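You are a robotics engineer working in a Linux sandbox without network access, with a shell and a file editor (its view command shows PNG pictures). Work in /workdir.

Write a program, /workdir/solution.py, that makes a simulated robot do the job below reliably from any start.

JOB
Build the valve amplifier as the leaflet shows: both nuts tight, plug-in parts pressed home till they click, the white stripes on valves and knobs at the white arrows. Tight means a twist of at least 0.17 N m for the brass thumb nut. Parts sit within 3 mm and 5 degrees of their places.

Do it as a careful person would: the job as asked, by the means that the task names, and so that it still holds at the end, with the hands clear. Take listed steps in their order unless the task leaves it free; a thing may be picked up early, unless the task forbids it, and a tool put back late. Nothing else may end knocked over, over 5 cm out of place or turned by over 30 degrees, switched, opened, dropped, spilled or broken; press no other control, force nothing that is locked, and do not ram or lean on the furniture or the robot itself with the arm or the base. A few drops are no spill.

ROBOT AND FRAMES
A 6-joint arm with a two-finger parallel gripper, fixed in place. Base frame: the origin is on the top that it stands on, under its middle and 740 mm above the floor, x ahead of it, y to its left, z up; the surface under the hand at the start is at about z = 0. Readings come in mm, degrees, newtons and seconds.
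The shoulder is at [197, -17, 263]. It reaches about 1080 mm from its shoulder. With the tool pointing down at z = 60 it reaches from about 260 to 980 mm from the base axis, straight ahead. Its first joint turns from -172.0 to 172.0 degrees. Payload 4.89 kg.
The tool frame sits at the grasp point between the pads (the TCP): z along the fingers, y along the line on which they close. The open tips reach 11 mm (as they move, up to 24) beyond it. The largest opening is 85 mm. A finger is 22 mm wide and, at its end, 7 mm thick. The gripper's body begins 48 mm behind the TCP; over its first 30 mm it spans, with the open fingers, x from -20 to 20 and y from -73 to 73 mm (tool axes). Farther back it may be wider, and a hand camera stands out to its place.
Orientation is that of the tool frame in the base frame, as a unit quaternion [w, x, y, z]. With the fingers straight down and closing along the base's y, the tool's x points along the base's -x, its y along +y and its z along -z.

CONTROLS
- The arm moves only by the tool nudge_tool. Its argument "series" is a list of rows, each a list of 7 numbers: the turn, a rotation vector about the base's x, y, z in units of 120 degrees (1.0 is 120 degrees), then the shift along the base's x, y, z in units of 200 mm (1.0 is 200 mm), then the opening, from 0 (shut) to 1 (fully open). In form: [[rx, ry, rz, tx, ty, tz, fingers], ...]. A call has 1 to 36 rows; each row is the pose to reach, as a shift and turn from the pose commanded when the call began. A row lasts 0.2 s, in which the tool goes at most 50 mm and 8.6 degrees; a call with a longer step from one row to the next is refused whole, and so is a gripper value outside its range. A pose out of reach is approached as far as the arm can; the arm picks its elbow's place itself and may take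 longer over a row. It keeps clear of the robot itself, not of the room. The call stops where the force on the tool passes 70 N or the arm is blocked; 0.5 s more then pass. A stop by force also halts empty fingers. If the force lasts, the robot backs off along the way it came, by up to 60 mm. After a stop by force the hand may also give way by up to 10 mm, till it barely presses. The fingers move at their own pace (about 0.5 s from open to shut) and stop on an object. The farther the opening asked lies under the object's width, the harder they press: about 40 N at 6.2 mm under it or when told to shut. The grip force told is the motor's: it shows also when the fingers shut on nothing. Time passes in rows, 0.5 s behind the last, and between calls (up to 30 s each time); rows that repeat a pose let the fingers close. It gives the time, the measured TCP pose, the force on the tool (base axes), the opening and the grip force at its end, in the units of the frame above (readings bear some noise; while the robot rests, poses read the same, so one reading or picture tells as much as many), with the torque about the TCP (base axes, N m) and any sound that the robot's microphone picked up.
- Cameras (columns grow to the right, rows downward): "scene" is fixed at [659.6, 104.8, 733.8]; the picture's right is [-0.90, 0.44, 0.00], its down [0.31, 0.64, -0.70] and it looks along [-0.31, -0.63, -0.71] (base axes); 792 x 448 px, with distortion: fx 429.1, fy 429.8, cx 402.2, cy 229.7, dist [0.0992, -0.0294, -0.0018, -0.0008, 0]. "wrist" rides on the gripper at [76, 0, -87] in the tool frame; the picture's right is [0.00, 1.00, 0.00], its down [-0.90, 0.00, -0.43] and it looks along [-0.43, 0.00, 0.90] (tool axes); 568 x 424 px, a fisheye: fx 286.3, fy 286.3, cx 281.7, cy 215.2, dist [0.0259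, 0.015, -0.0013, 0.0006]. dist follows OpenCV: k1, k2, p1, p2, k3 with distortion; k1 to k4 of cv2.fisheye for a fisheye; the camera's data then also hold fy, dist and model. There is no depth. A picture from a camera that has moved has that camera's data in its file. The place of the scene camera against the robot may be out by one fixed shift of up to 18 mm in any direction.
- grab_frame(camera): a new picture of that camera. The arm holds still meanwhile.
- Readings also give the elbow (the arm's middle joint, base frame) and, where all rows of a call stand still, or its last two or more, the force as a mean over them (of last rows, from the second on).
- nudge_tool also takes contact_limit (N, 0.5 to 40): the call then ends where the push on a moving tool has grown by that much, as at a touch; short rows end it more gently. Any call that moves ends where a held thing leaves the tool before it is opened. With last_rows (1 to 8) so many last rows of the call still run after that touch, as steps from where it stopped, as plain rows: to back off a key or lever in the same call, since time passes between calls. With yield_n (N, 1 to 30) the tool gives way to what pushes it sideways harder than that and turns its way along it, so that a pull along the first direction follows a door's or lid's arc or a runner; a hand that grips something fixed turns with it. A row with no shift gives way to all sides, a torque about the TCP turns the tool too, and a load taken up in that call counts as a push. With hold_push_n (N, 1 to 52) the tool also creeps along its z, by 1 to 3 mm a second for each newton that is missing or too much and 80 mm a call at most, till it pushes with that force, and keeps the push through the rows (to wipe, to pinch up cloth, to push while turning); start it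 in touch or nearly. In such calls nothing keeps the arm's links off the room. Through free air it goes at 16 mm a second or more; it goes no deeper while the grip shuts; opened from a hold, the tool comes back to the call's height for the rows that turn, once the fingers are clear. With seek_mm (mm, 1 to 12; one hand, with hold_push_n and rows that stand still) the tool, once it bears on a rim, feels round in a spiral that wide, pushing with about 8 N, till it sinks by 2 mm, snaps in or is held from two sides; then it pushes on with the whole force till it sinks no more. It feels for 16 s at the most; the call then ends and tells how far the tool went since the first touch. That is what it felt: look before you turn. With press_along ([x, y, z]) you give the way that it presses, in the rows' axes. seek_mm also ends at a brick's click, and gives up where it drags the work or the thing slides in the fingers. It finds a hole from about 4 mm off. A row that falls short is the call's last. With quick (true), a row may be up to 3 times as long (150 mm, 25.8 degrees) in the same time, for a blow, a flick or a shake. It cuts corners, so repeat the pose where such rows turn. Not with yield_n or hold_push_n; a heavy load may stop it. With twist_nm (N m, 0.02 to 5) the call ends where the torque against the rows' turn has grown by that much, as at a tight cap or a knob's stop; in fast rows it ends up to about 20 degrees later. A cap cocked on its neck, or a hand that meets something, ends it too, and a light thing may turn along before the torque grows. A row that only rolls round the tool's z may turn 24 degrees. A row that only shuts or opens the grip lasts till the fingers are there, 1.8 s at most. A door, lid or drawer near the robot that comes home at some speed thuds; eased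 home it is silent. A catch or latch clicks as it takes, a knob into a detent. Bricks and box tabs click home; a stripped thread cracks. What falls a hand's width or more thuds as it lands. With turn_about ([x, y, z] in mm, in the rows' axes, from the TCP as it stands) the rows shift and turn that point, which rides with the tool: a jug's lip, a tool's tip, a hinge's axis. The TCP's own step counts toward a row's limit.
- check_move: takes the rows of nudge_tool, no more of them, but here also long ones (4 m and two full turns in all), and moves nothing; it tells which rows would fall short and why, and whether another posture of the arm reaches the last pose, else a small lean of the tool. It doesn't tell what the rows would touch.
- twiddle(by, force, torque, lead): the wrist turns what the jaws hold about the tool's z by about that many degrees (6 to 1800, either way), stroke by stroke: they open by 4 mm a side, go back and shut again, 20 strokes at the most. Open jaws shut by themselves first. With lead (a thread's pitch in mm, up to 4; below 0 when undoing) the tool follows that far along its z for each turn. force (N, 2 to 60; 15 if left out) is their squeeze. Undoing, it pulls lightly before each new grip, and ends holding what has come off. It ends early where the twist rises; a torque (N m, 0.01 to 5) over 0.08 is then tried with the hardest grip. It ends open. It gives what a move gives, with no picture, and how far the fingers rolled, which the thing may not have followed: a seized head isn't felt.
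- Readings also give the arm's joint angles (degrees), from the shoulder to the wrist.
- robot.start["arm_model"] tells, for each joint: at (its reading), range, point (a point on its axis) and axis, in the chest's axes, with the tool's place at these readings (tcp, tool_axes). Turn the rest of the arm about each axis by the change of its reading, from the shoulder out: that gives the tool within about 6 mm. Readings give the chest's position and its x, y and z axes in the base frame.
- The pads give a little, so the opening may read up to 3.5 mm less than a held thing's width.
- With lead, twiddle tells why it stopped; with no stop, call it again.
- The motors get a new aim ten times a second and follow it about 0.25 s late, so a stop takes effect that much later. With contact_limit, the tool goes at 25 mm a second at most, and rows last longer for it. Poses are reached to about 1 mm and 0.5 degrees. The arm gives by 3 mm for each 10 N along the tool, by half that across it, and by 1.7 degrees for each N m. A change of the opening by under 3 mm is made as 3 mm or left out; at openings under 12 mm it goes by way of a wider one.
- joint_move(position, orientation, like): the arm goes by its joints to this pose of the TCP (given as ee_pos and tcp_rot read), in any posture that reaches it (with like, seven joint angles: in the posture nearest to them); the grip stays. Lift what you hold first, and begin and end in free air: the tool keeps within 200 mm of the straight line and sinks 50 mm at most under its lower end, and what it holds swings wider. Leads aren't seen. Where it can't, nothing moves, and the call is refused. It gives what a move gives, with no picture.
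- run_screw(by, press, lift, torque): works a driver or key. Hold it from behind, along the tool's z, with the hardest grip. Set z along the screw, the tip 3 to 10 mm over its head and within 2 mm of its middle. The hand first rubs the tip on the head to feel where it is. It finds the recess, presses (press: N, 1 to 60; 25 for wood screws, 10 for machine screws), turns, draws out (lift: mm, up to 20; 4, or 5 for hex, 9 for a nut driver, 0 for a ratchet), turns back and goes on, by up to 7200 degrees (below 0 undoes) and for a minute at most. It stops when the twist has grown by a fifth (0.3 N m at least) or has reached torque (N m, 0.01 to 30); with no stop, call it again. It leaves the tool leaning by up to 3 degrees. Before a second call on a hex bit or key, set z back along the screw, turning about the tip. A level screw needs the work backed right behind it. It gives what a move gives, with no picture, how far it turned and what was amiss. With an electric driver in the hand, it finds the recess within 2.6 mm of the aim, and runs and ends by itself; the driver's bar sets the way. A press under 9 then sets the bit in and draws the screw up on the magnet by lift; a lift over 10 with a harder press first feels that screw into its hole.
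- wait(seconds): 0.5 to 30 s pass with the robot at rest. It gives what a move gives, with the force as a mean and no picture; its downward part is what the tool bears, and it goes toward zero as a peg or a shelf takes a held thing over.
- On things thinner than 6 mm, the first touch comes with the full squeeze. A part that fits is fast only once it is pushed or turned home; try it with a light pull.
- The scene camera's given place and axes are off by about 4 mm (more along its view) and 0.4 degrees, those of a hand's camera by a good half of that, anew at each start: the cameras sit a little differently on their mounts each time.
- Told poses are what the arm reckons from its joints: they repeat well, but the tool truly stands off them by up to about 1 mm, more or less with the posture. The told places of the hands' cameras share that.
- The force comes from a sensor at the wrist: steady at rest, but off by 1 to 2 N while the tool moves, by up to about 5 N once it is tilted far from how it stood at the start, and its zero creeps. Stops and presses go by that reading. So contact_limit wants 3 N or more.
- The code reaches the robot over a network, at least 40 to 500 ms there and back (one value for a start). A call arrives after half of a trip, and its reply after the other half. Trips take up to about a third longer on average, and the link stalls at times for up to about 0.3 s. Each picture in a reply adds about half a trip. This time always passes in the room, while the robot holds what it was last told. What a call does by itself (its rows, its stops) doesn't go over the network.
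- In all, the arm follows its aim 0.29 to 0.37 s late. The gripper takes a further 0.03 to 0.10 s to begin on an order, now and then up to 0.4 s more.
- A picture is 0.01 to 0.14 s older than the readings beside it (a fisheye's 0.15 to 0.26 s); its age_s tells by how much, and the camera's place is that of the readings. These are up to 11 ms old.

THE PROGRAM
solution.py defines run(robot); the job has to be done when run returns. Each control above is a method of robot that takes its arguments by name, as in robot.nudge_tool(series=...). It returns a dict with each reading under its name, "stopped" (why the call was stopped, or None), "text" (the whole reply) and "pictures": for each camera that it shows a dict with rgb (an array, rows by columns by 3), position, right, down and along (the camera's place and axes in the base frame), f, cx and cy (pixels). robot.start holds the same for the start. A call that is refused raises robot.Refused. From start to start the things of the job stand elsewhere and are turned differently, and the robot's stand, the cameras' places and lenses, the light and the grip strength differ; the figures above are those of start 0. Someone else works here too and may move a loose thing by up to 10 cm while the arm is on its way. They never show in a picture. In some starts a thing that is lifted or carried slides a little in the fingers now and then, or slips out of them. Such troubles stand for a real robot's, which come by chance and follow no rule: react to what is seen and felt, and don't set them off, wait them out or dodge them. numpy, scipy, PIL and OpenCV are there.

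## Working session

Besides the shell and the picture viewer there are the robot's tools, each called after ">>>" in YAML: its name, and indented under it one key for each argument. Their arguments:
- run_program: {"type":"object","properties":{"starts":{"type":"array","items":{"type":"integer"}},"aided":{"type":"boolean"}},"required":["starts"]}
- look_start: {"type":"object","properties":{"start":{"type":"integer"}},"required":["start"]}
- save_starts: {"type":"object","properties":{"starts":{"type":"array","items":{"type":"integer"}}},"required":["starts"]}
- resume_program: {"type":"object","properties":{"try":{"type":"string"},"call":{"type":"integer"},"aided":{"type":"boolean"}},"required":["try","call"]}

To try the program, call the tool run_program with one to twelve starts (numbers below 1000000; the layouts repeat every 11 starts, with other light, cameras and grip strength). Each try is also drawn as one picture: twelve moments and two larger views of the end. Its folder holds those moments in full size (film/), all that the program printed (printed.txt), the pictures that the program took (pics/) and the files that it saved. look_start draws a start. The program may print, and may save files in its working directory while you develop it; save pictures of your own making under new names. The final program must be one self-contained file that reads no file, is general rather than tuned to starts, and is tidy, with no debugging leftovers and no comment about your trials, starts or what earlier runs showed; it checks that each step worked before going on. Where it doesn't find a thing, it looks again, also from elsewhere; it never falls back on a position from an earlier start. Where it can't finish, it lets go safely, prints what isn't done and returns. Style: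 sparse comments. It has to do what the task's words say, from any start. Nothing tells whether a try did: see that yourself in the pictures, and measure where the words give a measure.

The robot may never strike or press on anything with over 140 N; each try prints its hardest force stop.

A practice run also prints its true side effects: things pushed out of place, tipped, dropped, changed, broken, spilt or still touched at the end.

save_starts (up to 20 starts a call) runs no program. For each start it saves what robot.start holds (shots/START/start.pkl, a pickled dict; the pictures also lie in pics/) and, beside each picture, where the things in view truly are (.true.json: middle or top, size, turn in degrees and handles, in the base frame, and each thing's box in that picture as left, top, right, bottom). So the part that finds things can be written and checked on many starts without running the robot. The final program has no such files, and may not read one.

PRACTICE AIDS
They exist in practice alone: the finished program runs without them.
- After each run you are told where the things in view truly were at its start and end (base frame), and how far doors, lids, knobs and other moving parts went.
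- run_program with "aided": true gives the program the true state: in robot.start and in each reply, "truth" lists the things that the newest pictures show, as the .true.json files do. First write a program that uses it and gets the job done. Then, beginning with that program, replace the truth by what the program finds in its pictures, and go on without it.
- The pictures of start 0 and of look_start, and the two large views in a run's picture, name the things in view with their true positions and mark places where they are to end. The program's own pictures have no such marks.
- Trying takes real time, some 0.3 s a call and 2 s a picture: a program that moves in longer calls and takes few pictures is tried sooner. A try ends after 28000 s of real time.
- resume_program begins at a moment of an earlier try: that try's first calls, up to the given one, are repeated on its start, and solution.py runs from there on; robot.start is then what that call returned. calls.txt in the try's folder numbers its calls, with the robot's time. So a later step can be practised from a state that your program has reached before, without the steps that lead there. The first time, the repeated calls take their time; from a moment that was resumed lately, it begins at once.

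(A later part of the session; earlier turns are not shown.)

```bash
cd /workdir && wc -l src/* dev/* && cat src/m_job.py
```

```text
   138 src/a_geo.py
    83 src/b_kin.py
   135 src/c_arm.py
    90 src/d_view.py
    98 src/e_chassis.py
   113 src/f_kinds.py
    39 src/g_colour.py
   142 src/h_bench.py
   251 src/i_find.py
   107 src/j_measure.py
   236 src/k_plan.py
   378 src/m_job.py
    25 dev/ba0.py
    43 dev/ba1.py
    19 dev/ba2.py
    51 dev/base.py
     1 dev/cal0.npy
     8 dev/chassis.pkl
    49 dev/exp.py
    29 dev/geo.py
    14 dev/kin.py
     2 dev/lg.sh
    49 dev/lib.py
   310 dev/m_job_v1.py
    12 dev/mont.py
    13 dev/orc.py
    32 dev/orc2.py
    27 dev/orc3.py
     9 dev/sub.py
    16 dev/t1.py
    20 dev/t2.py
    12 dev/t3.py
    34 dev/t4.py
    27 dev/t5.py
    21 dev/t6.py
    19 dev/x_profile.py
    33 dev/x_topple.py
    17 dev/z_calib.py
    35 dev/z_dev.py
    39 dev/z_survey_test.py
  2776 total
# ---------------------------------------------------------------- the job

PROBES = [np.zeros(3), *1.3 * heading(np.arange(0, 360, 60.0)), *2.6 * heading(np.arange(30, 390, 40.0))]
NUT_TORQUE, NUT_LEAD = 0.23, 1.0


class Builder:
    def __init__(self, robot):
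        self.robot, self.arm, self.bench = robot, Arm(robot), None
        self.held, self.grasp, self.chassis_in_doubt = None, None, False

    # ------------------------------------------------------------ looking

    def obstacles(self):
        return self.bench.obstacles() + [below(TALLEST)]

    def survey(self, chassis, count, obstacles, earlier=()):
        poses, views = survey_poses(chassis, count, obstacles, earlier), []
        self.arm.asked = 85
        while poses:
            nearest = np.argmin([norm((joints(pose) - joints(self.arm.pose)) * [2, 1, 1, 1, 1, 1]) for pose in poses])
            with suppress(Setback):
                self.arm.travel(poses.pop(nearest), obstacles)
            views.append(self.arm.look())
        return views

    def look_at(self, target, slant, distance, earlier=(), without=None):
        self.arm.asked = 85
        for _ in range(3):
            pose = viewpoint(self.arm, self.bench.obstacles(without), target, slant, distance, earlier)
            with suppress(Setback):
                self.arm.travel(pose, self.obstacles())
                break
            log('look failed', pose.p, self.arm.stopped)  #dbg
            self.arm.failed.append(pose)
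        return self.arm.look()

    def sight(self, view, without=None):
        sight = Sight(view, self.bench)
        sight.claim([part for part in self.bench.parts + self.bench.fitted if part is not without])
        return sight

    def get_bearings(self):
        """Finds the chassis, the things round it and the parts."""
        arm, views = self.arm, [View(self.robot.start['pictures']['scene'])]
        arm.line(Frame([*arm.pose.p[:2], max(345, arm.pose.p[2])], arm.pose.R))
        guess = spot_chassis(views + [arm.look()])
        for attempt in range(3):
            guess = guess or Frame(arm.pose.p * [1, 1, 0])
            views = self.survey(guess, 14, [below(275), Walls([(*SHOULDER[:2], 260), (*guess.p[:2], 500)])], views[:0] if not attempt else views)
            chassis = find_chassis(views, guess, calibrate=True)
            if chassis and norm(chassis.p - guess.p) < 120:
                break
            guess = chassis or spot_chassis(views)
        if chassis is None:
            raise Setback('no chassis in sight')
        self.bench = Bench(chassis, views)
        self.take_stock(views, BY_PLAINNESS)
        self.measure_chassis(views)

    def take_stock(self, views, kinds, toppled=False):
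        bench = self.bench
        for extra in (0, 7, 7):
            views = views + self.survey(bench.chassis, extra, bench.obstacles() + [below(200)], views) if extra else views
            take_stock(bench, [Sight(view, bench) for view in views], kinds, toppled or bool(extra))
            log('stock', len(bench.parts), *[show(part) for part in bench.parts])  #dbg
            if not any(map(bench.lacks, kinds)):
                break

    def measure_chassis(self, overview=()):
        bench, views = self.bench, []
        for slant, distance in ((18, 165), (18, 165), (18, 165), (18, 165), (40, 190), (40, 190))[:6 if overview else 3]:
            views.append(self.look_at(bench.chassis.world([0, -5, 70]), slant, distance, views))
        chassis, share = fit_chassis(bench.chassis, [*views, *overview], (4, 2, 1.5), bool(overview), bench.covers())
        log('chassis', chassis.p, bearing(chassis.R[:, 0]), share, View.mount)  #dbg
        if (share or 0) < PLAIN_RIMS:
            chassis = find_chassis(self.survey(bench.chassis, 8, bench.obstacles() + [below(220)]), bench.chassis, fitted=bench.fitted)
            if chassis is None:
                raise Setback('the chassis is not where it was')
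        bench.move_chassis(chassis)
        self.chassis_in_doubt = share is None or share < PLAIN_RIMS

    def hunt(self, kind, near=None):
        """Looks for a missing part round the place where it was, or all over the table."""
        bench, views = self.bench, []
        if near is None:
            self.take_stock(self.survey(bench.chassis, 12, bench.obstacles() + [below(200)]), [kind], True)
            return
        for _ in range(3):
            views.append(self.look_at(near * [1, 1, 0], 28, 310, views))
        take_stock(bench, [Sight(view, bench) for view in views], [kind], True, near, 210)
        log('hunt', kind.name, near, *[show(part) for part in bench.parts if part.kind is kind])  #dbg

    def study(self, part):
        """The part as it shows from close by, or None where it isn't there."""
        kind, sights, views, seen = part.kind, [], [], part
        for _ in range(5):
            slant = 46 if kind.domed and kind.stripe and part.upright else 27
            views.append(self.look_at(seen.middle, slant, 190, views, without=part))
            sight = self.sight(views[-1], part)
            guess = refine([seen], self.bench, sights + [sight], 2.5, not part.upright)[0]
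            if rating(guess, [sight]) < LIKELY:
                log('study misses', show(guess), rating(guess, [sight]))  #dbg
                if len(views) - len(sights) > 1:
                    return None
                continue
            sights.append(sight)
            good = [sight.view for sight in sights]
            seen, _ = trace(tell_apart(guess, sights), good, SLIDE if part.upright else TUMBLE, (3, 1.5))
            if kind.stripe and part.upright:
                seen.stripe = find_stripe(seen, good)
            log('study', show(seen), rating(guess, [sight]), _, None if seen.stripe is None else bearing(seen.stripe))  #dbg
            if len(sights) >= (3 if not part.upright else 1 if not kind.stripe else 2 if seen.stripe is not None else 5):
                break
        return seen

    def locate(self, kind):
        bench = self.bench
        for _ in range(6):
            loose = [part for part in bench.parts if part.kind is kind]
            if not loose:
                self.hunt(kind)
                if not any(part.kind is kind for part in bench.parts):
                    break
                continue
            part = min(loose, key=lambda part: norm(part.middle - self.arm.pose.p) + 500 * (not part.upright))
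            seen = self.study(part)
            bench.parts.remove(part)
            if seen is None:
                self.hunt(kind, part.middle)
                continue
            bench.parts.append(seen)
            if seen.kind is kind:
                return seen
        raise Setback(f'no {kind.name} in sight')

    # ------------------------------------------------------------ handling

    def plan(self, part, seat, staged):
        """A grasp that the arm can reach, the place to bring the part to, and whether that is its seat."""
        arm, bench = self.arm, self.bench
        for _ in range(14):
            ready = part.upright and (part.stripe is not None or not part.kind.stripe)
            straight = plan_direct(arm, bench, part, seat) if ready else (np.inf, None, None)
            aside = plan_staging(arm, bench, part, ways_down(part)) if straight[0] > 5 + 10 * staged else (np.inf, None, None)
            direct = straight[0] < aside[0] + 4
            cost, grasp, place = straight if direct else aside
            if grasp is None:
                break
            log('plan', direct, cost, grasp.rows, grasp.gap, place.p, joints(part.frame @ grasp.tools), joints(place @ grasp.tools))  #dbg
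            if arm.reaches(approach(part.frame @ grasp.tools, grasp, bench.skyline(part.middle)), self.obstacles()):
                return grasp, place, direct
            arm.failed += [part.frame @ grasp.tools] * 2
        raise Setback(f'no way to take the {part.kind.name}')

    def pick(self, part, grasp):
        arm, kind, bench = self.arm, part.kind, self.bench
        over, near, tool = approach(part.frame @ grasp.tools, grasp, bench.skyline(part.middle))
        arm.asked = grasp.opening
        arm.travel(over, self.obstacles())
        self.grasp = grasp
        arm.line(near, 25)
        arm.arrive(near)
        view = arm.look()
        seen, _ = trace(part, [view], SLIDE / 2, (3, 1.5))
        log('near', show(seen), seen.foot - part.foot, rating(seen, [self.sight(view, part)]), _)  #dbg
        if rating(seen, [self.sight(view, part)]) < LIKELY - 0.8:
            raise Setback(f'the {kind.name} has been moved')
        if part.level:
            part.foot = seen.foot
        _, near, tool = approach(part.frame @ grasp.tools, grasp, 0)
        arm.settle(near)
        if arm.feel(tool, 6, 5) > 2.5:
            arm.failed.append(tool)
            raise Setback('the fingers met something')
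        arm.settle(tool)
        arm.grip(grasp.width - 3 if kind is RING else 0)
        log('grip', arm.opening, arm.force, arm.pose.p - tool.p)  #dbg
        if not self.grips():
            arm.failed.append(tool)
            raise Setback(f'the grip on the {kind.name} is wrong')
        held = part.moved(arm.pose.inverse())
        held = held.moved(Frame([0, 0, 0], swing(held.axis, unit(held.axis * [1, 0, 1]))))
        held.foot[1] = 0
        bench.parts.remove(part)
        self.held, arm.load = held, load_balls(held)
        arm.line(arm.pose.shifted(20 * Z), 6, rest=0)
        self.check_hold()
        arm.line(lifted(arm.pose, bench.skyline(part.middle), arm.load), 25)
        self.check_hold()

    def grips(self):
        return abs(self.arm.opening - self.grasp.width) < (1.8 if self.grasp.kind is RING else 3.2)

    def check_hold(self):
        if not self.grips():
            raise Setback(f'the {self.held.kind.name} slipped out')

    def tool_for(self, place):
        """The tool pose that puts the held part at that frame."""
        wanted = place @ self.grasp.tools
        R = swing(wanted.R @ self.held.axis, place.axis) @ wanted.R
        if self.held.stripe is not None and place.axis[2] > 0.99 and place.p[2] > 30:
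            R = turn(Z, bearing(place.R[:, 0]) - bearing(R @ self.held.stripe)) @ R
        return Frame(place.p - R @ self.held.foot, R)

    def carry(self, place, gap):
        self.arm.travel(lifted(self.tool_for(place).shifted(gap * Z), self.bench.skyline(place.p), self.arm.load), self.obstacles())
        self.check_hold()

    def lower(self, place, gap):
        """Brings the held part down to that gap above a place, and sees how it sits in the fingers."""
        arm, tool = self.arm, self.tool_for(place).shifted(gap * Z)
        arm.line(tool, 20)
        self.check_hold()
        arm.arrive(tool)
        view = arm.look()
        before = self.held  #dbg
        self.held = trace_held(self.held, view)
        log('hold', show(before.moved(view.tool)), 'change', view.tool.R @ (self.held.foot - before.foot))  #dbg
        return view

    def let_go(self):
        arm, grasp = self.arm, self.grasp
        arm.relax()
        self.held = arm.load = self.grasp = None
        arm.grip(grasp.opening)
        over, near, _ = approach(arm.pose, grasp, self.bench.skyline(arm.pose.p))
        arm.line(near, 12, rest=0)
        arm.line(over, 25)

    def set_down(self, place):
        self.carry(place, 18)
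        self.lower(place, 18)
        self.arm.feel(self.tool_for(place).shifted(-10 * Z), 3.5, 2)
        log('set down', (self.arm.pose.p - self.tool_for(place).p)[2], self.arm.force)  #dbg
        self.check_hold()
        self.bench.parts.append(Part(self.held.kind, place.p, place.axis))
        self.let_go()

    def sighted_chassis(self, view):
        """The chassis by what is known and by this view, which is believed where they differ plainly."""
        bench = self.bench
        seen, share = fit_chassis(bench.chassis, [view], (4, 2, 1.5), covers=bench.covers() + self.held.moved(view.tool).solids())
        off = norm(seen.world(SOCKETS) - bench.chassis.world(SOCKETS)).mean()
        log('local', view.tool.R.T @ (seen.p - bench.chassis.p), off, share)  #dbg
        if share is not None and share < PLAIN_RIMS - 0.1:
            self.chassis_in_doubt = True
            raise Setback('the chassis has been moved')
        if off > 1.2:
            self.chassis_in_doubt = True
            return seen
        return Frame((seen.p + bench.chassis.p) / 2, turn(Z, bearing(seen.R[:, 0] + bench.chassis.R[:, 0])))

    def insert(self, seat):
        arm, kind, spot = self.arm, self.held.kind, self.bench.chassis.inverse() @ seat
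        gap = kind.mouth + 12
        self.carry(seat, gap)
        seat = self.sighted_chassis(arm.look()) @ spot
        seat = self.sighted_chassis(self.lower(seat, gap)) @ spot
        goal, arm.heard = self.tool_for(seat), ''

        def left():
            log('  at', goal.R.T @ (arm.pose.p - goal.p), arm.force, arm.heard, 'STOP' * bool(arm.stopped))  #dbg
            self.check_hold()
            return arm.pose.p[2] - goal.p[2]

        for probe in PROBES:
            above = goal.shifted(probe + (kind.mouth + 4) * Z)
            arm.line(above, 6)
            arm.settle(above)
            arm.feel(goal.shifted(probe - 2 * Z), 4, 3)
            if kind is NUT:
                self.tighten(left())
                break
            if left() > 1.5:
                arm.feel(goal.shifted(probe - 4 * Z), 10, 2)
            if left() < 0.62 * kind.mouth:
                break
            self.chassis_in_doubt = True
            arm.relax()
            arm.line(arm.pose.shifted(3 * Z), rest=0)
        else:
            raise Setback(f'the {kind.name} does not go in')
        for force in (30, 38) if kind.clicks else (18,) * (kind is not NUT):
            if 'snap' not in arm.heard if kind.clicks else left() > 2:
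                arm.relax()
                arm.feel(arm.pose.shifted(-(left() + 2 + 0.5 * force) * Z), force, 1.5)
        if 'snap' not in arm.heard if kind.clicks else kind is not NUT and left() > 3.5:
            raise Setback(f'the {kind.name} does not go home')
        log('IN', kind.name, arm.pose.p[2] - goal.p[2], arm.heard)  #dbg
        self.bench.fitted.append(Part(kind, self.bench.chassis.world(spot.p)))
        self.let_go()

    def tighten(self, left):
        arm, rolled = self.arm, 0
        if abs(left - NUT.mouth) > 4:
            raise Setback('the thumb nut does not meet its stud')
        while rolled < 3000:
            reading = arm.order('twiddle', by=1800, lead=NUT_LEAD, torque=NUT_TORQUE, force=15)
            rolled += max(reading['fingers rolled'], 150)
            log('twiddle', rolled, arm.pose.p, arm.opening, arm.stopped, '|', arm.text.split('fingers rolled')[-1].replace('\n', '; '))  #dbg
            if arm.stopped:
                break
        arm.grip(0)  #dbg
        for _ in range(2):  #dbg
            before = arm.pose  #dbg
            reading = arm.order('nudge_tool', series=[[0, 0, -0.6 * k / 120, 0, 0, 0, 0] for k in (*range(1, 12), 11, 11)], twist_nm=0.19)  #dbg
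            log('twist', rotvec(arm.pose.R @ before.R.T), reading['ft_torque'], arm.opening, arm.stopped)  #dbg
            if arm.stopped: break  #dbg

    def recover(self):
        """Gets the hand empty and clear after a setback."""
        arm, held = self.arm, self.held
        if held and self.grips():
            with suppress(Setback):
                arm.relax()
                arm.line(lifted(arm.pose, self.bench.skyline(arm.pose.p), arm.load), 12)
                self.check_hold()
                place = plan_aside(arm, self.bench, None, self.grasp, free_spots(self.bench, None))[1]
                if place:
                    self.set_down(place)
        held, where = self.held, arm.pose.p
        if self.grasp:
            self.let_go()
        if held:
            self.hunt(held.kind, where)

    def fit(self, kind, spot):
        bench, staged, count = self.bench, 0, len(self.bench.fitted)
        for _ in range(9):
            try:
                if self.chassis_in_doubt:
                    self.measure_chassis()
                part = self.locate(kind)
                grasp, place, direct = self.plan(part, bench.chassis @ Frame(spot, turn(Z, -90.0)), staged)
                self.pick(part, grasp)
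                (self.insert if direct else self.set_down)(place)
                staged += 1
            except Setback as setback:
                log('SETBACK', setback, '|', self.arm.stopped, self.arm.pose.p)  #dbg
                with suppress(Setback):
                    self.recover()
            if len(bench.fitted) > count:
                view = self.arm.look()  #dbg
                seen, share = trace(bench.fitted[-1], [view], np.array([0.3, 0.3, 3, 0.1, 0.1, 0.1]), (4, 2))  #dbg
                stripe = find_stripe(bench.fitted[-1], [view]) if kind.stripe else None  #dbg
                log('after', show(seen), seen.foot - bench.fitted[-1].foot, share, None if stripe is None else wrap(bearing(stripe) - bearing(-bench.chassis.R[:, 1])), 'want y', bearing(bench.chassis.R[:, 0]) - 90)  #dbg
                return
        raise Setback(f'the {kind.name} could not be fitted')

    def build(self):
        self.get_bearings()
        for kind in STEPS:
            for spot in kind.seats:
                self.fit(kind, spot)

    def stand_clear(self):
        arm = self.arm
        with suppress(Setback):
            if self.grasp:
                self.let_go()
            arm.asked = 85
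            if self.bench:
                arm.travel(viewpoint(arm, self.bench.obstacles(), self.bench.chassis.world([0, 0, 70]), 25, 330), self.obstacles())

    def undone(self):
        fitted = [part.kind for part in self.bench.fitted] if self.bench else []
        return [kind.name for kind in STEPS for _ in kind.seats[fitted.count(kind):]]


def run(robot):
    builder = Builder(robot)
    try:
        builder.build()
    except Setback as setback:
        print(f'Stopped: {setback}. Not fitted: {", ".join(builder.undone())}.')
    builder.stand_clear()
```

```bash
cd /workdir && cat src/a_geo.py src/b_kin.py src/c_arm.py
```

```text
"""Builds the valve amplifier in the order of its leaflet."""
from contextlib import suppress

import cv2
import numpy as np
from scipy import ndimage
from scipy.optimize import least_squares
from scipy.spatial.transform import Rotation

X, Y, Z = np.eye(3)


# ---------------------------------------------------------------- geometry

def norm(v):
    return np.linalg.norm(v, axis=-1)


def unit(v):
    v = np.asarray(v, float)
    return v / (norm(v)[..., None] + 1e-12)


def dot(a, b):
    return (a * b).sum(-1)


def wrap(degrees):
    return (degrees + 180) % 360 - 180


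def heading(degrees):
    a = np.radians(degrees)
    return np.stack([np.cos(a), np.sin(a), 0 * a], -1)


def bearing(v):
    return np.degrees(np.arctan2(v[..., 1], v[..., 0]))


def between(a, b):
    return np.degrees(np.arccos(np.clip(dot(a, b), -1, 1)))


def turn(axis, degrees):
    vector = np.radians(degrees)[..., None] * axis
    return Rotation.from_rotvec(vector.reshape(-1, 3)).as_matrix().reshape(vector.shape[:-1] + (3, 3))


def swing(a, b):
    """The smallest rotation that takes direction a to b."""
    axis = np.cross(a, b)
    return turn(unit(axis) if norm(axis) > 1e-9 else X, between(a, b))


def rotvec(R):
    return Rotation.from_matrix(R).as_rotvec(degrees=True)


def apply(R, v):
    return (R @ np.asarray(v, float)[..., None])[..., 0]


def downward(yaw, pitch=0.0):
    """Tool axes with the camera on the side `yaw`; pitch tips the fingers toward that side."""
    return turn(Z, yaw) @ np.diag([1.0, -1.0, -1.0]) @ turn(Y, pitch)


def grid(*axes):
    return [a.ravel() for a in np.meshgrid(*[np.asarray(a, float) for a in axes], indexing='ij')]


class Frame:
    """One or many rigid poses."""

    def __init__(self, p, R=np.eye(3)):
        self.p, self.R = np.asarray(p, float), np.asarray(R, float)

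    def __matmul__(self, other):
        return Frame(self.p + apply(self.R, other.p), self.R @ other.R)

    def __getitem__(self, i):
        return Frame(self.p[i], self.R[i])

    def inverse(self):
        back = np.swapaxes(self.R, -1, -2)
        return Frame(-apply(back, self.p), back)

    def shifted(self, by):
        p = self.p + by
        return Frame(p, np.broadcast_to(self.R, p.shape[:-1] + (3, 3)))

    def world(self, points):
        return np.asarray(points, float) @ np.swapaxes(self.R, -1, -2) + (self.p if self.p.ndim == 1 else self.p[..., None, :])

    def local(self, points):
        return (points - self.p) @ self.R

    @property
    def axis(self):
        return self.R[..., 2]


class Box:
    def __init__(self, frame, low, high):
        self.frame, self.middle, self.half = frame, np.add(low, high) / 2, np.subtract(high, low) / 2

    def distance(self, points):
        d = np.abs(self.frame.local(points) - self.middle) - self.half
        return norm(np.maximum(d, 0)) + np.minimum(d.max(-1), 0)

    def hit_by(self, origin, rays):
        start, way = self.frame.local(origin) - self.middle, rays @ self.frame.R + 1e-9
        a, b = (-self.half - start) / way, (self.half - start) / way
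        enter, leave = np.minimum(a, b).max(-1), np.maximum(a, b).min(-1)
        return np.where((enter < leave) & (enter > 0), enter, np.inf)


class Drum:
    def __init__(self, frame, radius, low, high):
        self.frame, self.radius, self.middle, self.half = frame, radius, (low + high) / 2, (high - low) / 2

    def distance(self, points):
        q = self.frame.local(points)
        a, b = np.hypot(q[..., 0], q[..., 1]) - self.radius, np.abs(q[..., 2] - self.middle) - self.half
        return np.hypot(np.maximum(a, 0), np.maximum(b, 0)) + np.minimum(np.maximum(a, b), 0)


class Walls:
    """Whatever lies outside all of some solids."""

    def __init__(self, *rooms):
        self.rooms = rooms

    def distance(self, points):
        return -np.min([room.distance(points) for room in self.rooms], 0)


# ---------------------------------------------------------------- the arm's shape

SHOULDER = np.array([60.0, 0.0, 262.9])
UPPER_ARM, FOREARM, WRIST, HAND = 425.0, 392.0, 100.0, 242.0
JOINT_RANGE = np.array([[-168, 168], [-10, 110], [9, 162], [-64, 271], [12, 168], [-172, 172]], float)
PEDESTAL = Box(Frame([0, 0, 0]), (-130, -215, 0), (148, 132, 105))
POST = Drum(Frame([-95, -168, 0]), 38, 0, 1200)
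COLUMN = Drum(Frame([60, 0, 0]), 80, 0, 350)
CAMERA = Frame([75.7, 0, -88.3], np.array([[0, 1, 0], [-0.902, 0, -0.4317], [-0.4317, 0, 0.902]]).T)


def joints(tool):
    """Joint angles for tool poses, elbow up and wrist down."""
    t, x = tool.R[..., 2], tool.R[..., 0]
    centre = tool.p - HAND * t - SHOULDER
    q1 = np.arctan2(centre[..., 1], centre[..., 0]) - np.arcsin(np.clip(134 / norm(centre[..., :2]), -1, 1))
    out = heading(np.degrees(q1))
    lean = np.arctan2(-dot(t, out), -t[..., 2])
    link = np.cos(lean)[..., None] * out - np.sin(lean)[..., None] * Z
    a, b = dot(centre - WRIST * link, out), (centre - WRIST * link)[..., 2]
    q3 = np.arccos(np.clip((a * a + b * b - UPPER_ARM ** 2 - FOREARM ** 2) / (2 * UPPER_ARM * FOREARM), -1, 1))
    q2 = np.arctan2(a, b) - np.arctan2(FOREARM * np.sin(q3), UPPER_ARM + FOREARM * np.cos(q3))
    q5 = np.arccos(np.clip(dot(t, np.cross(Z, out)), -1, 1))
    q6 = np.arctan2(dot(x, np.cross(link, t)), -dot(x, link))
    return np.degrees(np.stack([q1, q2, q3, q2 + q3 - lean, q5, q6], -1))


def skeleton(q):
    """Tool poses for joint angles, with the elbow, the three wrist points and the sideways direction."""
    _, q2, q3, q4, q5, q6 = np.moveaxis(np.radians(q)[..., None], -2, 0)
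    out = heading(q[..., 0])
    side, lean = np.cross(Z, out), q2 + q3 - q4
    elbow = SHOULDER + UPPER_ARM * (np.sin(q2) * out + np.cos(q2) * Z)
    first = elbow + FOREARM * (np.sin(q2 + q3) * out + np.cos(q2 + q3) * Z) + 7 * side
    link = np.cos(lean) * out - np.sin(lean) * Z
    second = first + 127 * side
    third = second + WRIST * link
    t = np.sin(q5) * (-np.cos(lean) * Z - np.sin(lean) * out) + np.cos(q5) * side
    x = -np.cos(q6) * link + np.sin(q6) * np.cross(link, t)
    return Frame(third + HAND * t, np.stack([x, np.cross(t, x), t], -1)), elbow, first, second, third, side


def tip_reach(opening):
    return np.interp(opening, [0, 12, 25, 40, 55, 70, 85], [23.8, 24.3, 23.9, 22.6, 19.8, 16.2, 10.8])


def hand_balls(opening):
    """The hand as balls (x, y, z, radius) in the tool frame."""
    tip, y = tip_reach(opening), opening / 2
    half = [(x, y + 3.5, tip - z, 3.5) for x in (-7.5, 0, 7.5) for z in (3.5, 10, 17, 24, 31)]
    half += [(x, y + 0.5, tip - 0.5, 0.5) for x in (-10.5, 10.5)] + [(x, y + 6.5, tip - 0.5, 0.5) for x in (-10.5, 10.5)]
    half += [(x, y + 10.5, tip - z, 3.5) for x in (-4, 4) for z in (17, 24, 31)]
    half += [(x, y + out, tip - z, 7) for x in (-6, 6) for out, z in ((8, 42), (17, 49), (25.5, 51))]
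    knuckle = np.array([55 + opening / 12, -64 - opening * 0.27])
    half += [(x, *(knuckle * k + np.array([y + 25.5, tip - 51]) * (1 - k)), 8) for x in (-4, 4) for k in (0.25, 0.5, 0.75, 1)]
    half += [(x, (y + 8) * (1 - k) + 13 * k, (tip - 45) * (1 - k) - 78 * k, 7) for x in (-12, 12) for k in (0.1, 0.4)]
    half += [(x, out, -63, 15) for x in (-8, 8) for out in (6, 22)] + [(0, 42, -80, 13), (82, 10, -101, 19), (55, 8, -112, 16)]
    body = [(0, 0, -z, 41) for z in (110, 135, 165, 200)]
    return np.array(half + [(x, -y, z, r) for x, y, z, r in half] + body)


def clearance(tool, opening, obstacles, load=None):
    """For each pose: the room left by the obstacles, the room left by the robot itself, and the hand's lowest point."""
    q = joints(tool)
    reached, elbow, first, second, third, side = skeleton(q)
    balls = hand_balls(opening) if load is None else np.vstack([hand_balls(opening), load])
    hand, size = tool.world(balls[:, :3]), balls[:, 3]
    wrist = np.stack([first, (first + second) / 2, second, (second + third) / 2, third], 1)
    links = np.stack([elbow + 138 * side] + [elbow + (first - elbow) * k for k in np.arange(0, 0.9, 0.14)], 1)
    arm, girth = np.concatenate([wrist, links], 1), np.array([70, 70, 70, 56, 56, 64, 64] + [54] * 6)

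    def gap(things, centres, radii):
        return (np.min([thing.distance(centres) for thing in things], 0) - radii).min(-1)

    bulky = np.concatenate([hand[:, size > 15], wrist[:, 2:]], 1) - (SHOULDER + 138 * side)[:, None]
    way = unit(elbow - SHOULDER)[:, None]
    off = norm(bulky - np.clip(dot(bulky, way), 0, UPPER_ARM)[..., None] * way) - np.r_[size[size > 15], girth[2:5]]
    room = gap([PEDESTAL, *obstacles], np.concatenate([hand, arm], 1), np.r_[size, girth])
    ease = np.min([gap([POST, COLUMN], hand, size), gap([POST], arm, girth), gap([COLUMN], wrist, girth[:5]), off.min(-1) - 70], 0)
    inside = ((q > JOINT_RANGE[:, 0]) & (q < JOINT_RANGE[:, 1])).all(-1) & (norm(reached.p - tool.p) < 1)
    return np.array([room, np.where(inside, ease, -99.0), (hand[..., 2] - size).min(-1)])


# ---------------------------------------------------------------- moving

class Setback(Exception):
    """A step didn't work; it may be tried again."""


class Arm:
    def __init__(self, robot):
        self.robot, self.asked, self.load, self.heard, self.failed = robot, 85.0, None, '', []
        self.note(robot.start)

    def note(self, reading):
        w, x, y, z = reading['tcp_rot']
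        self.pose = Frame(reading['ee_pos'], Rotation.from_quat([x, y, z, w]).as_matrix())
        self.opening, self.force = reading['opening'], np.array(reading['contact_force'], float)
        self.stopped, self.text = reading['stopped'], reading['text']
        self.heard += str(reading.get('heard') or '')

    def order(self, control, **arguments):
        try:
            reading = getattr(self.robot, control)(**arguments)
        except self.robot.Refused as refusal:
            raise Setback(f'a move was refused ({refusal})') from refusal
        self.note(reading)
        return reading

    def send(self, turns, shifts, **options):
        rows = np.column_stack([np.divide(turns, 120), np.divide(shifts, 200), np.full(len(turns), self.asked / 85)])
        self.order('nudge_tool', series=rows.tolist(), **options)

    def line(self, goal, step=45, rest=1, **options):
        way, twist = goal.p - self.pose.p, rotvec(goal.R @ self.pose.R.T)
        n = int(np.clip(np.ceil(max(norm(way) / step, norm(twist) / 8)), 1, 36 - rest))
        share = np.minimum(np.arange(1, n + 1 + rest) / n, 1)[:, None]
        self.send(twist * share, way * share, **options)

    def arrive(self, goal, within=5):
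        if norm(self.pose.p - goal.p) > within:
            self.failed.append(goal)
            raise Setback(f'the arm fell short ({self.stopped or "out of reach"})')

    def settle(self, goal):
        for _ in range(2):
            if norm(goal.p - self.pose.p) > 0.3 or norm(rotvec(goal.R @ self.pose.R.T)) > 0.4:
                self.line(goal)

    def feel(self, goal, force, step=4):
        """Moves toward the goal till it meets that force; gives the distance left."""
        way = unit(goal.p - self.pose.p)
        self.line(goal, step, contact_limit=force)
        return (goal.p - self.pose.p) @ way

    def relax(self):
        if norm(self.force) > 5:
            self.line(self.pose.shifted(self.force * [0.1, 0.1, 0.3]))

    def grip(self, opening):
        self.asked = float(np.clip(opening, 0, 85))
        self.line(self.pose, rest=2)

    def route(self, goal, obstacles):
        """Poses, one a row, from here to the goal by way of raised poses where the direct way is too tight."""
        ends = [joints(self.pose), joints(goal)]
        opening = self.asked if self.load is None else self.opening

        def room(poses):
            return clearance(poses, opening, obstacles, self.load)

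        def raised(q, pose, height):
            out = heading(q[0])
            straight = Frame([*pose.p[:2], max(height, pose.p[2])], pose.R)
            reach = np.clip(dot(pose.p - SHOULDER, out), 430, 760)
            level = Frame((SHOULDER + reach * out + 134 * np.cross(Z, out)) * [1, 1, 0] + height * Z, downward(q[0] + 180 - q[5]))
            return [joints(f) for f in (straight, level) if room(f[None]).min() > 0]

        vias = [[[]] + [[q] for height in (240, 330, 430) for q in raised(end, pose, height)] for end, pose in zip(ends, (self.pose, goal))]
        ways = [np.array([ends[0], *a, *b, ends[1]]) for a in vias[0] for b in vias[1]]
        ways.sort(key=lambda way: norm(np.diff(skeleton(way)[0].p, axis=0)).sum() + 20 * len(way))
        at_ends = room(skeleton(np.array(ends))[0])
        best = (-np.inf, None)
        for way in ways:
            poses = skeleton(np.concatenate([self.spread(a, b) for a, b in zip(way, way[1:])]))[0]
            wanted = np.minimum(*[at_ends[:, i, None] - 4 + 0.15 * norm(poses.p - end.p) for i, end in enumerate((self.pose, goal))])
            spare = (room(poses) - np.minimum(wanted, [[18], [5], [18]])).min()
            best = max(best, (spare, poses), key=lambda entry: entry[0])
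            if spare >= 0:
                break
        if best[0] < -12:
            self.failed.append(goal)
            raise Setback('no free way for the arm')
        return best[1]

    @staticmethod
    def spread(a, b):
        poses = skeleton(np.linspace(a, b, 41))[0]
        cost = np.maximum(norm(np.diff(poses.p, axis=0)) / 42, norm(rotvec(poses.R[1:] @ np.swapaxes(poses.R[:-1], 1, 2))) / 7.8)
        run = np.r_[0, np.cumsum(cost + 1e-6)]
        share = np.interp(np.linspace(0, run[-1], int(np.ceil(run[-1])) + 1)[1:], run, np.linspace(0, 1, 41))
        return a + (b - a) * share[:, None]

    def travel(self, goal, obstacles):
        poses, done = self.route(goal, obstacles), 0
        while done < len(poses.p):
            left = len(poses.p) - done
            rows = list(range(done, done + (left if left <= 21 else 18)))
            done = rows[-1] + 1
            part = poses[rows + rows[-1:]]
            self.send(rotvec(part.R @ self.pose.R.T), part.p - self.pose.p)
            self.arrive(part[-1], 6)

    def reaches(self, poses, obstacles):
        """Asks whether the arm could travel to the first of these poses and go on through the others."""
        try:
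            way = self.route(poses[0], obstacles)
        except Setback:
            return False
        poses = [way[i] for i in range(0, len(way.p), 1 + len(way.p) // 24)] + poses
        turns = [np.zeros(3)]
        for pose in poses:
            short = rotvec(pose.R @ self.pose.R.T)
            turns.append(min((short, short - 360 * unit(short)), key=lambda twist: norm(twist - turns[-1])))
        rows = [[*twist / 120, *(pose.p - self.pose.p) / 200, self.asked / 85] for twist, pose in zip(turns[1:], poses)]
        with suppress(self.robot.Refused):
            return 'would fall short' not in self.robot.check_move(series=rows)['text']
        return True

    def shunned(self, poses):
        """How often a move to about these poses has failed."""
        return sum(((norm(poses.p - pose.p) < 40) * (0.35 * (poses.axis @ pose.axis > 0.993) + 0.65 * (dot(poses.R, pose.R).sum(-1) > 2.94))
                    for pose in self.failed), np.zeros(len(poses.p)))

    def look(self):
        return View(self.robot.grab_frame(camera='wrist')['pictures']['wrist'], self.pose, self.opening)
```

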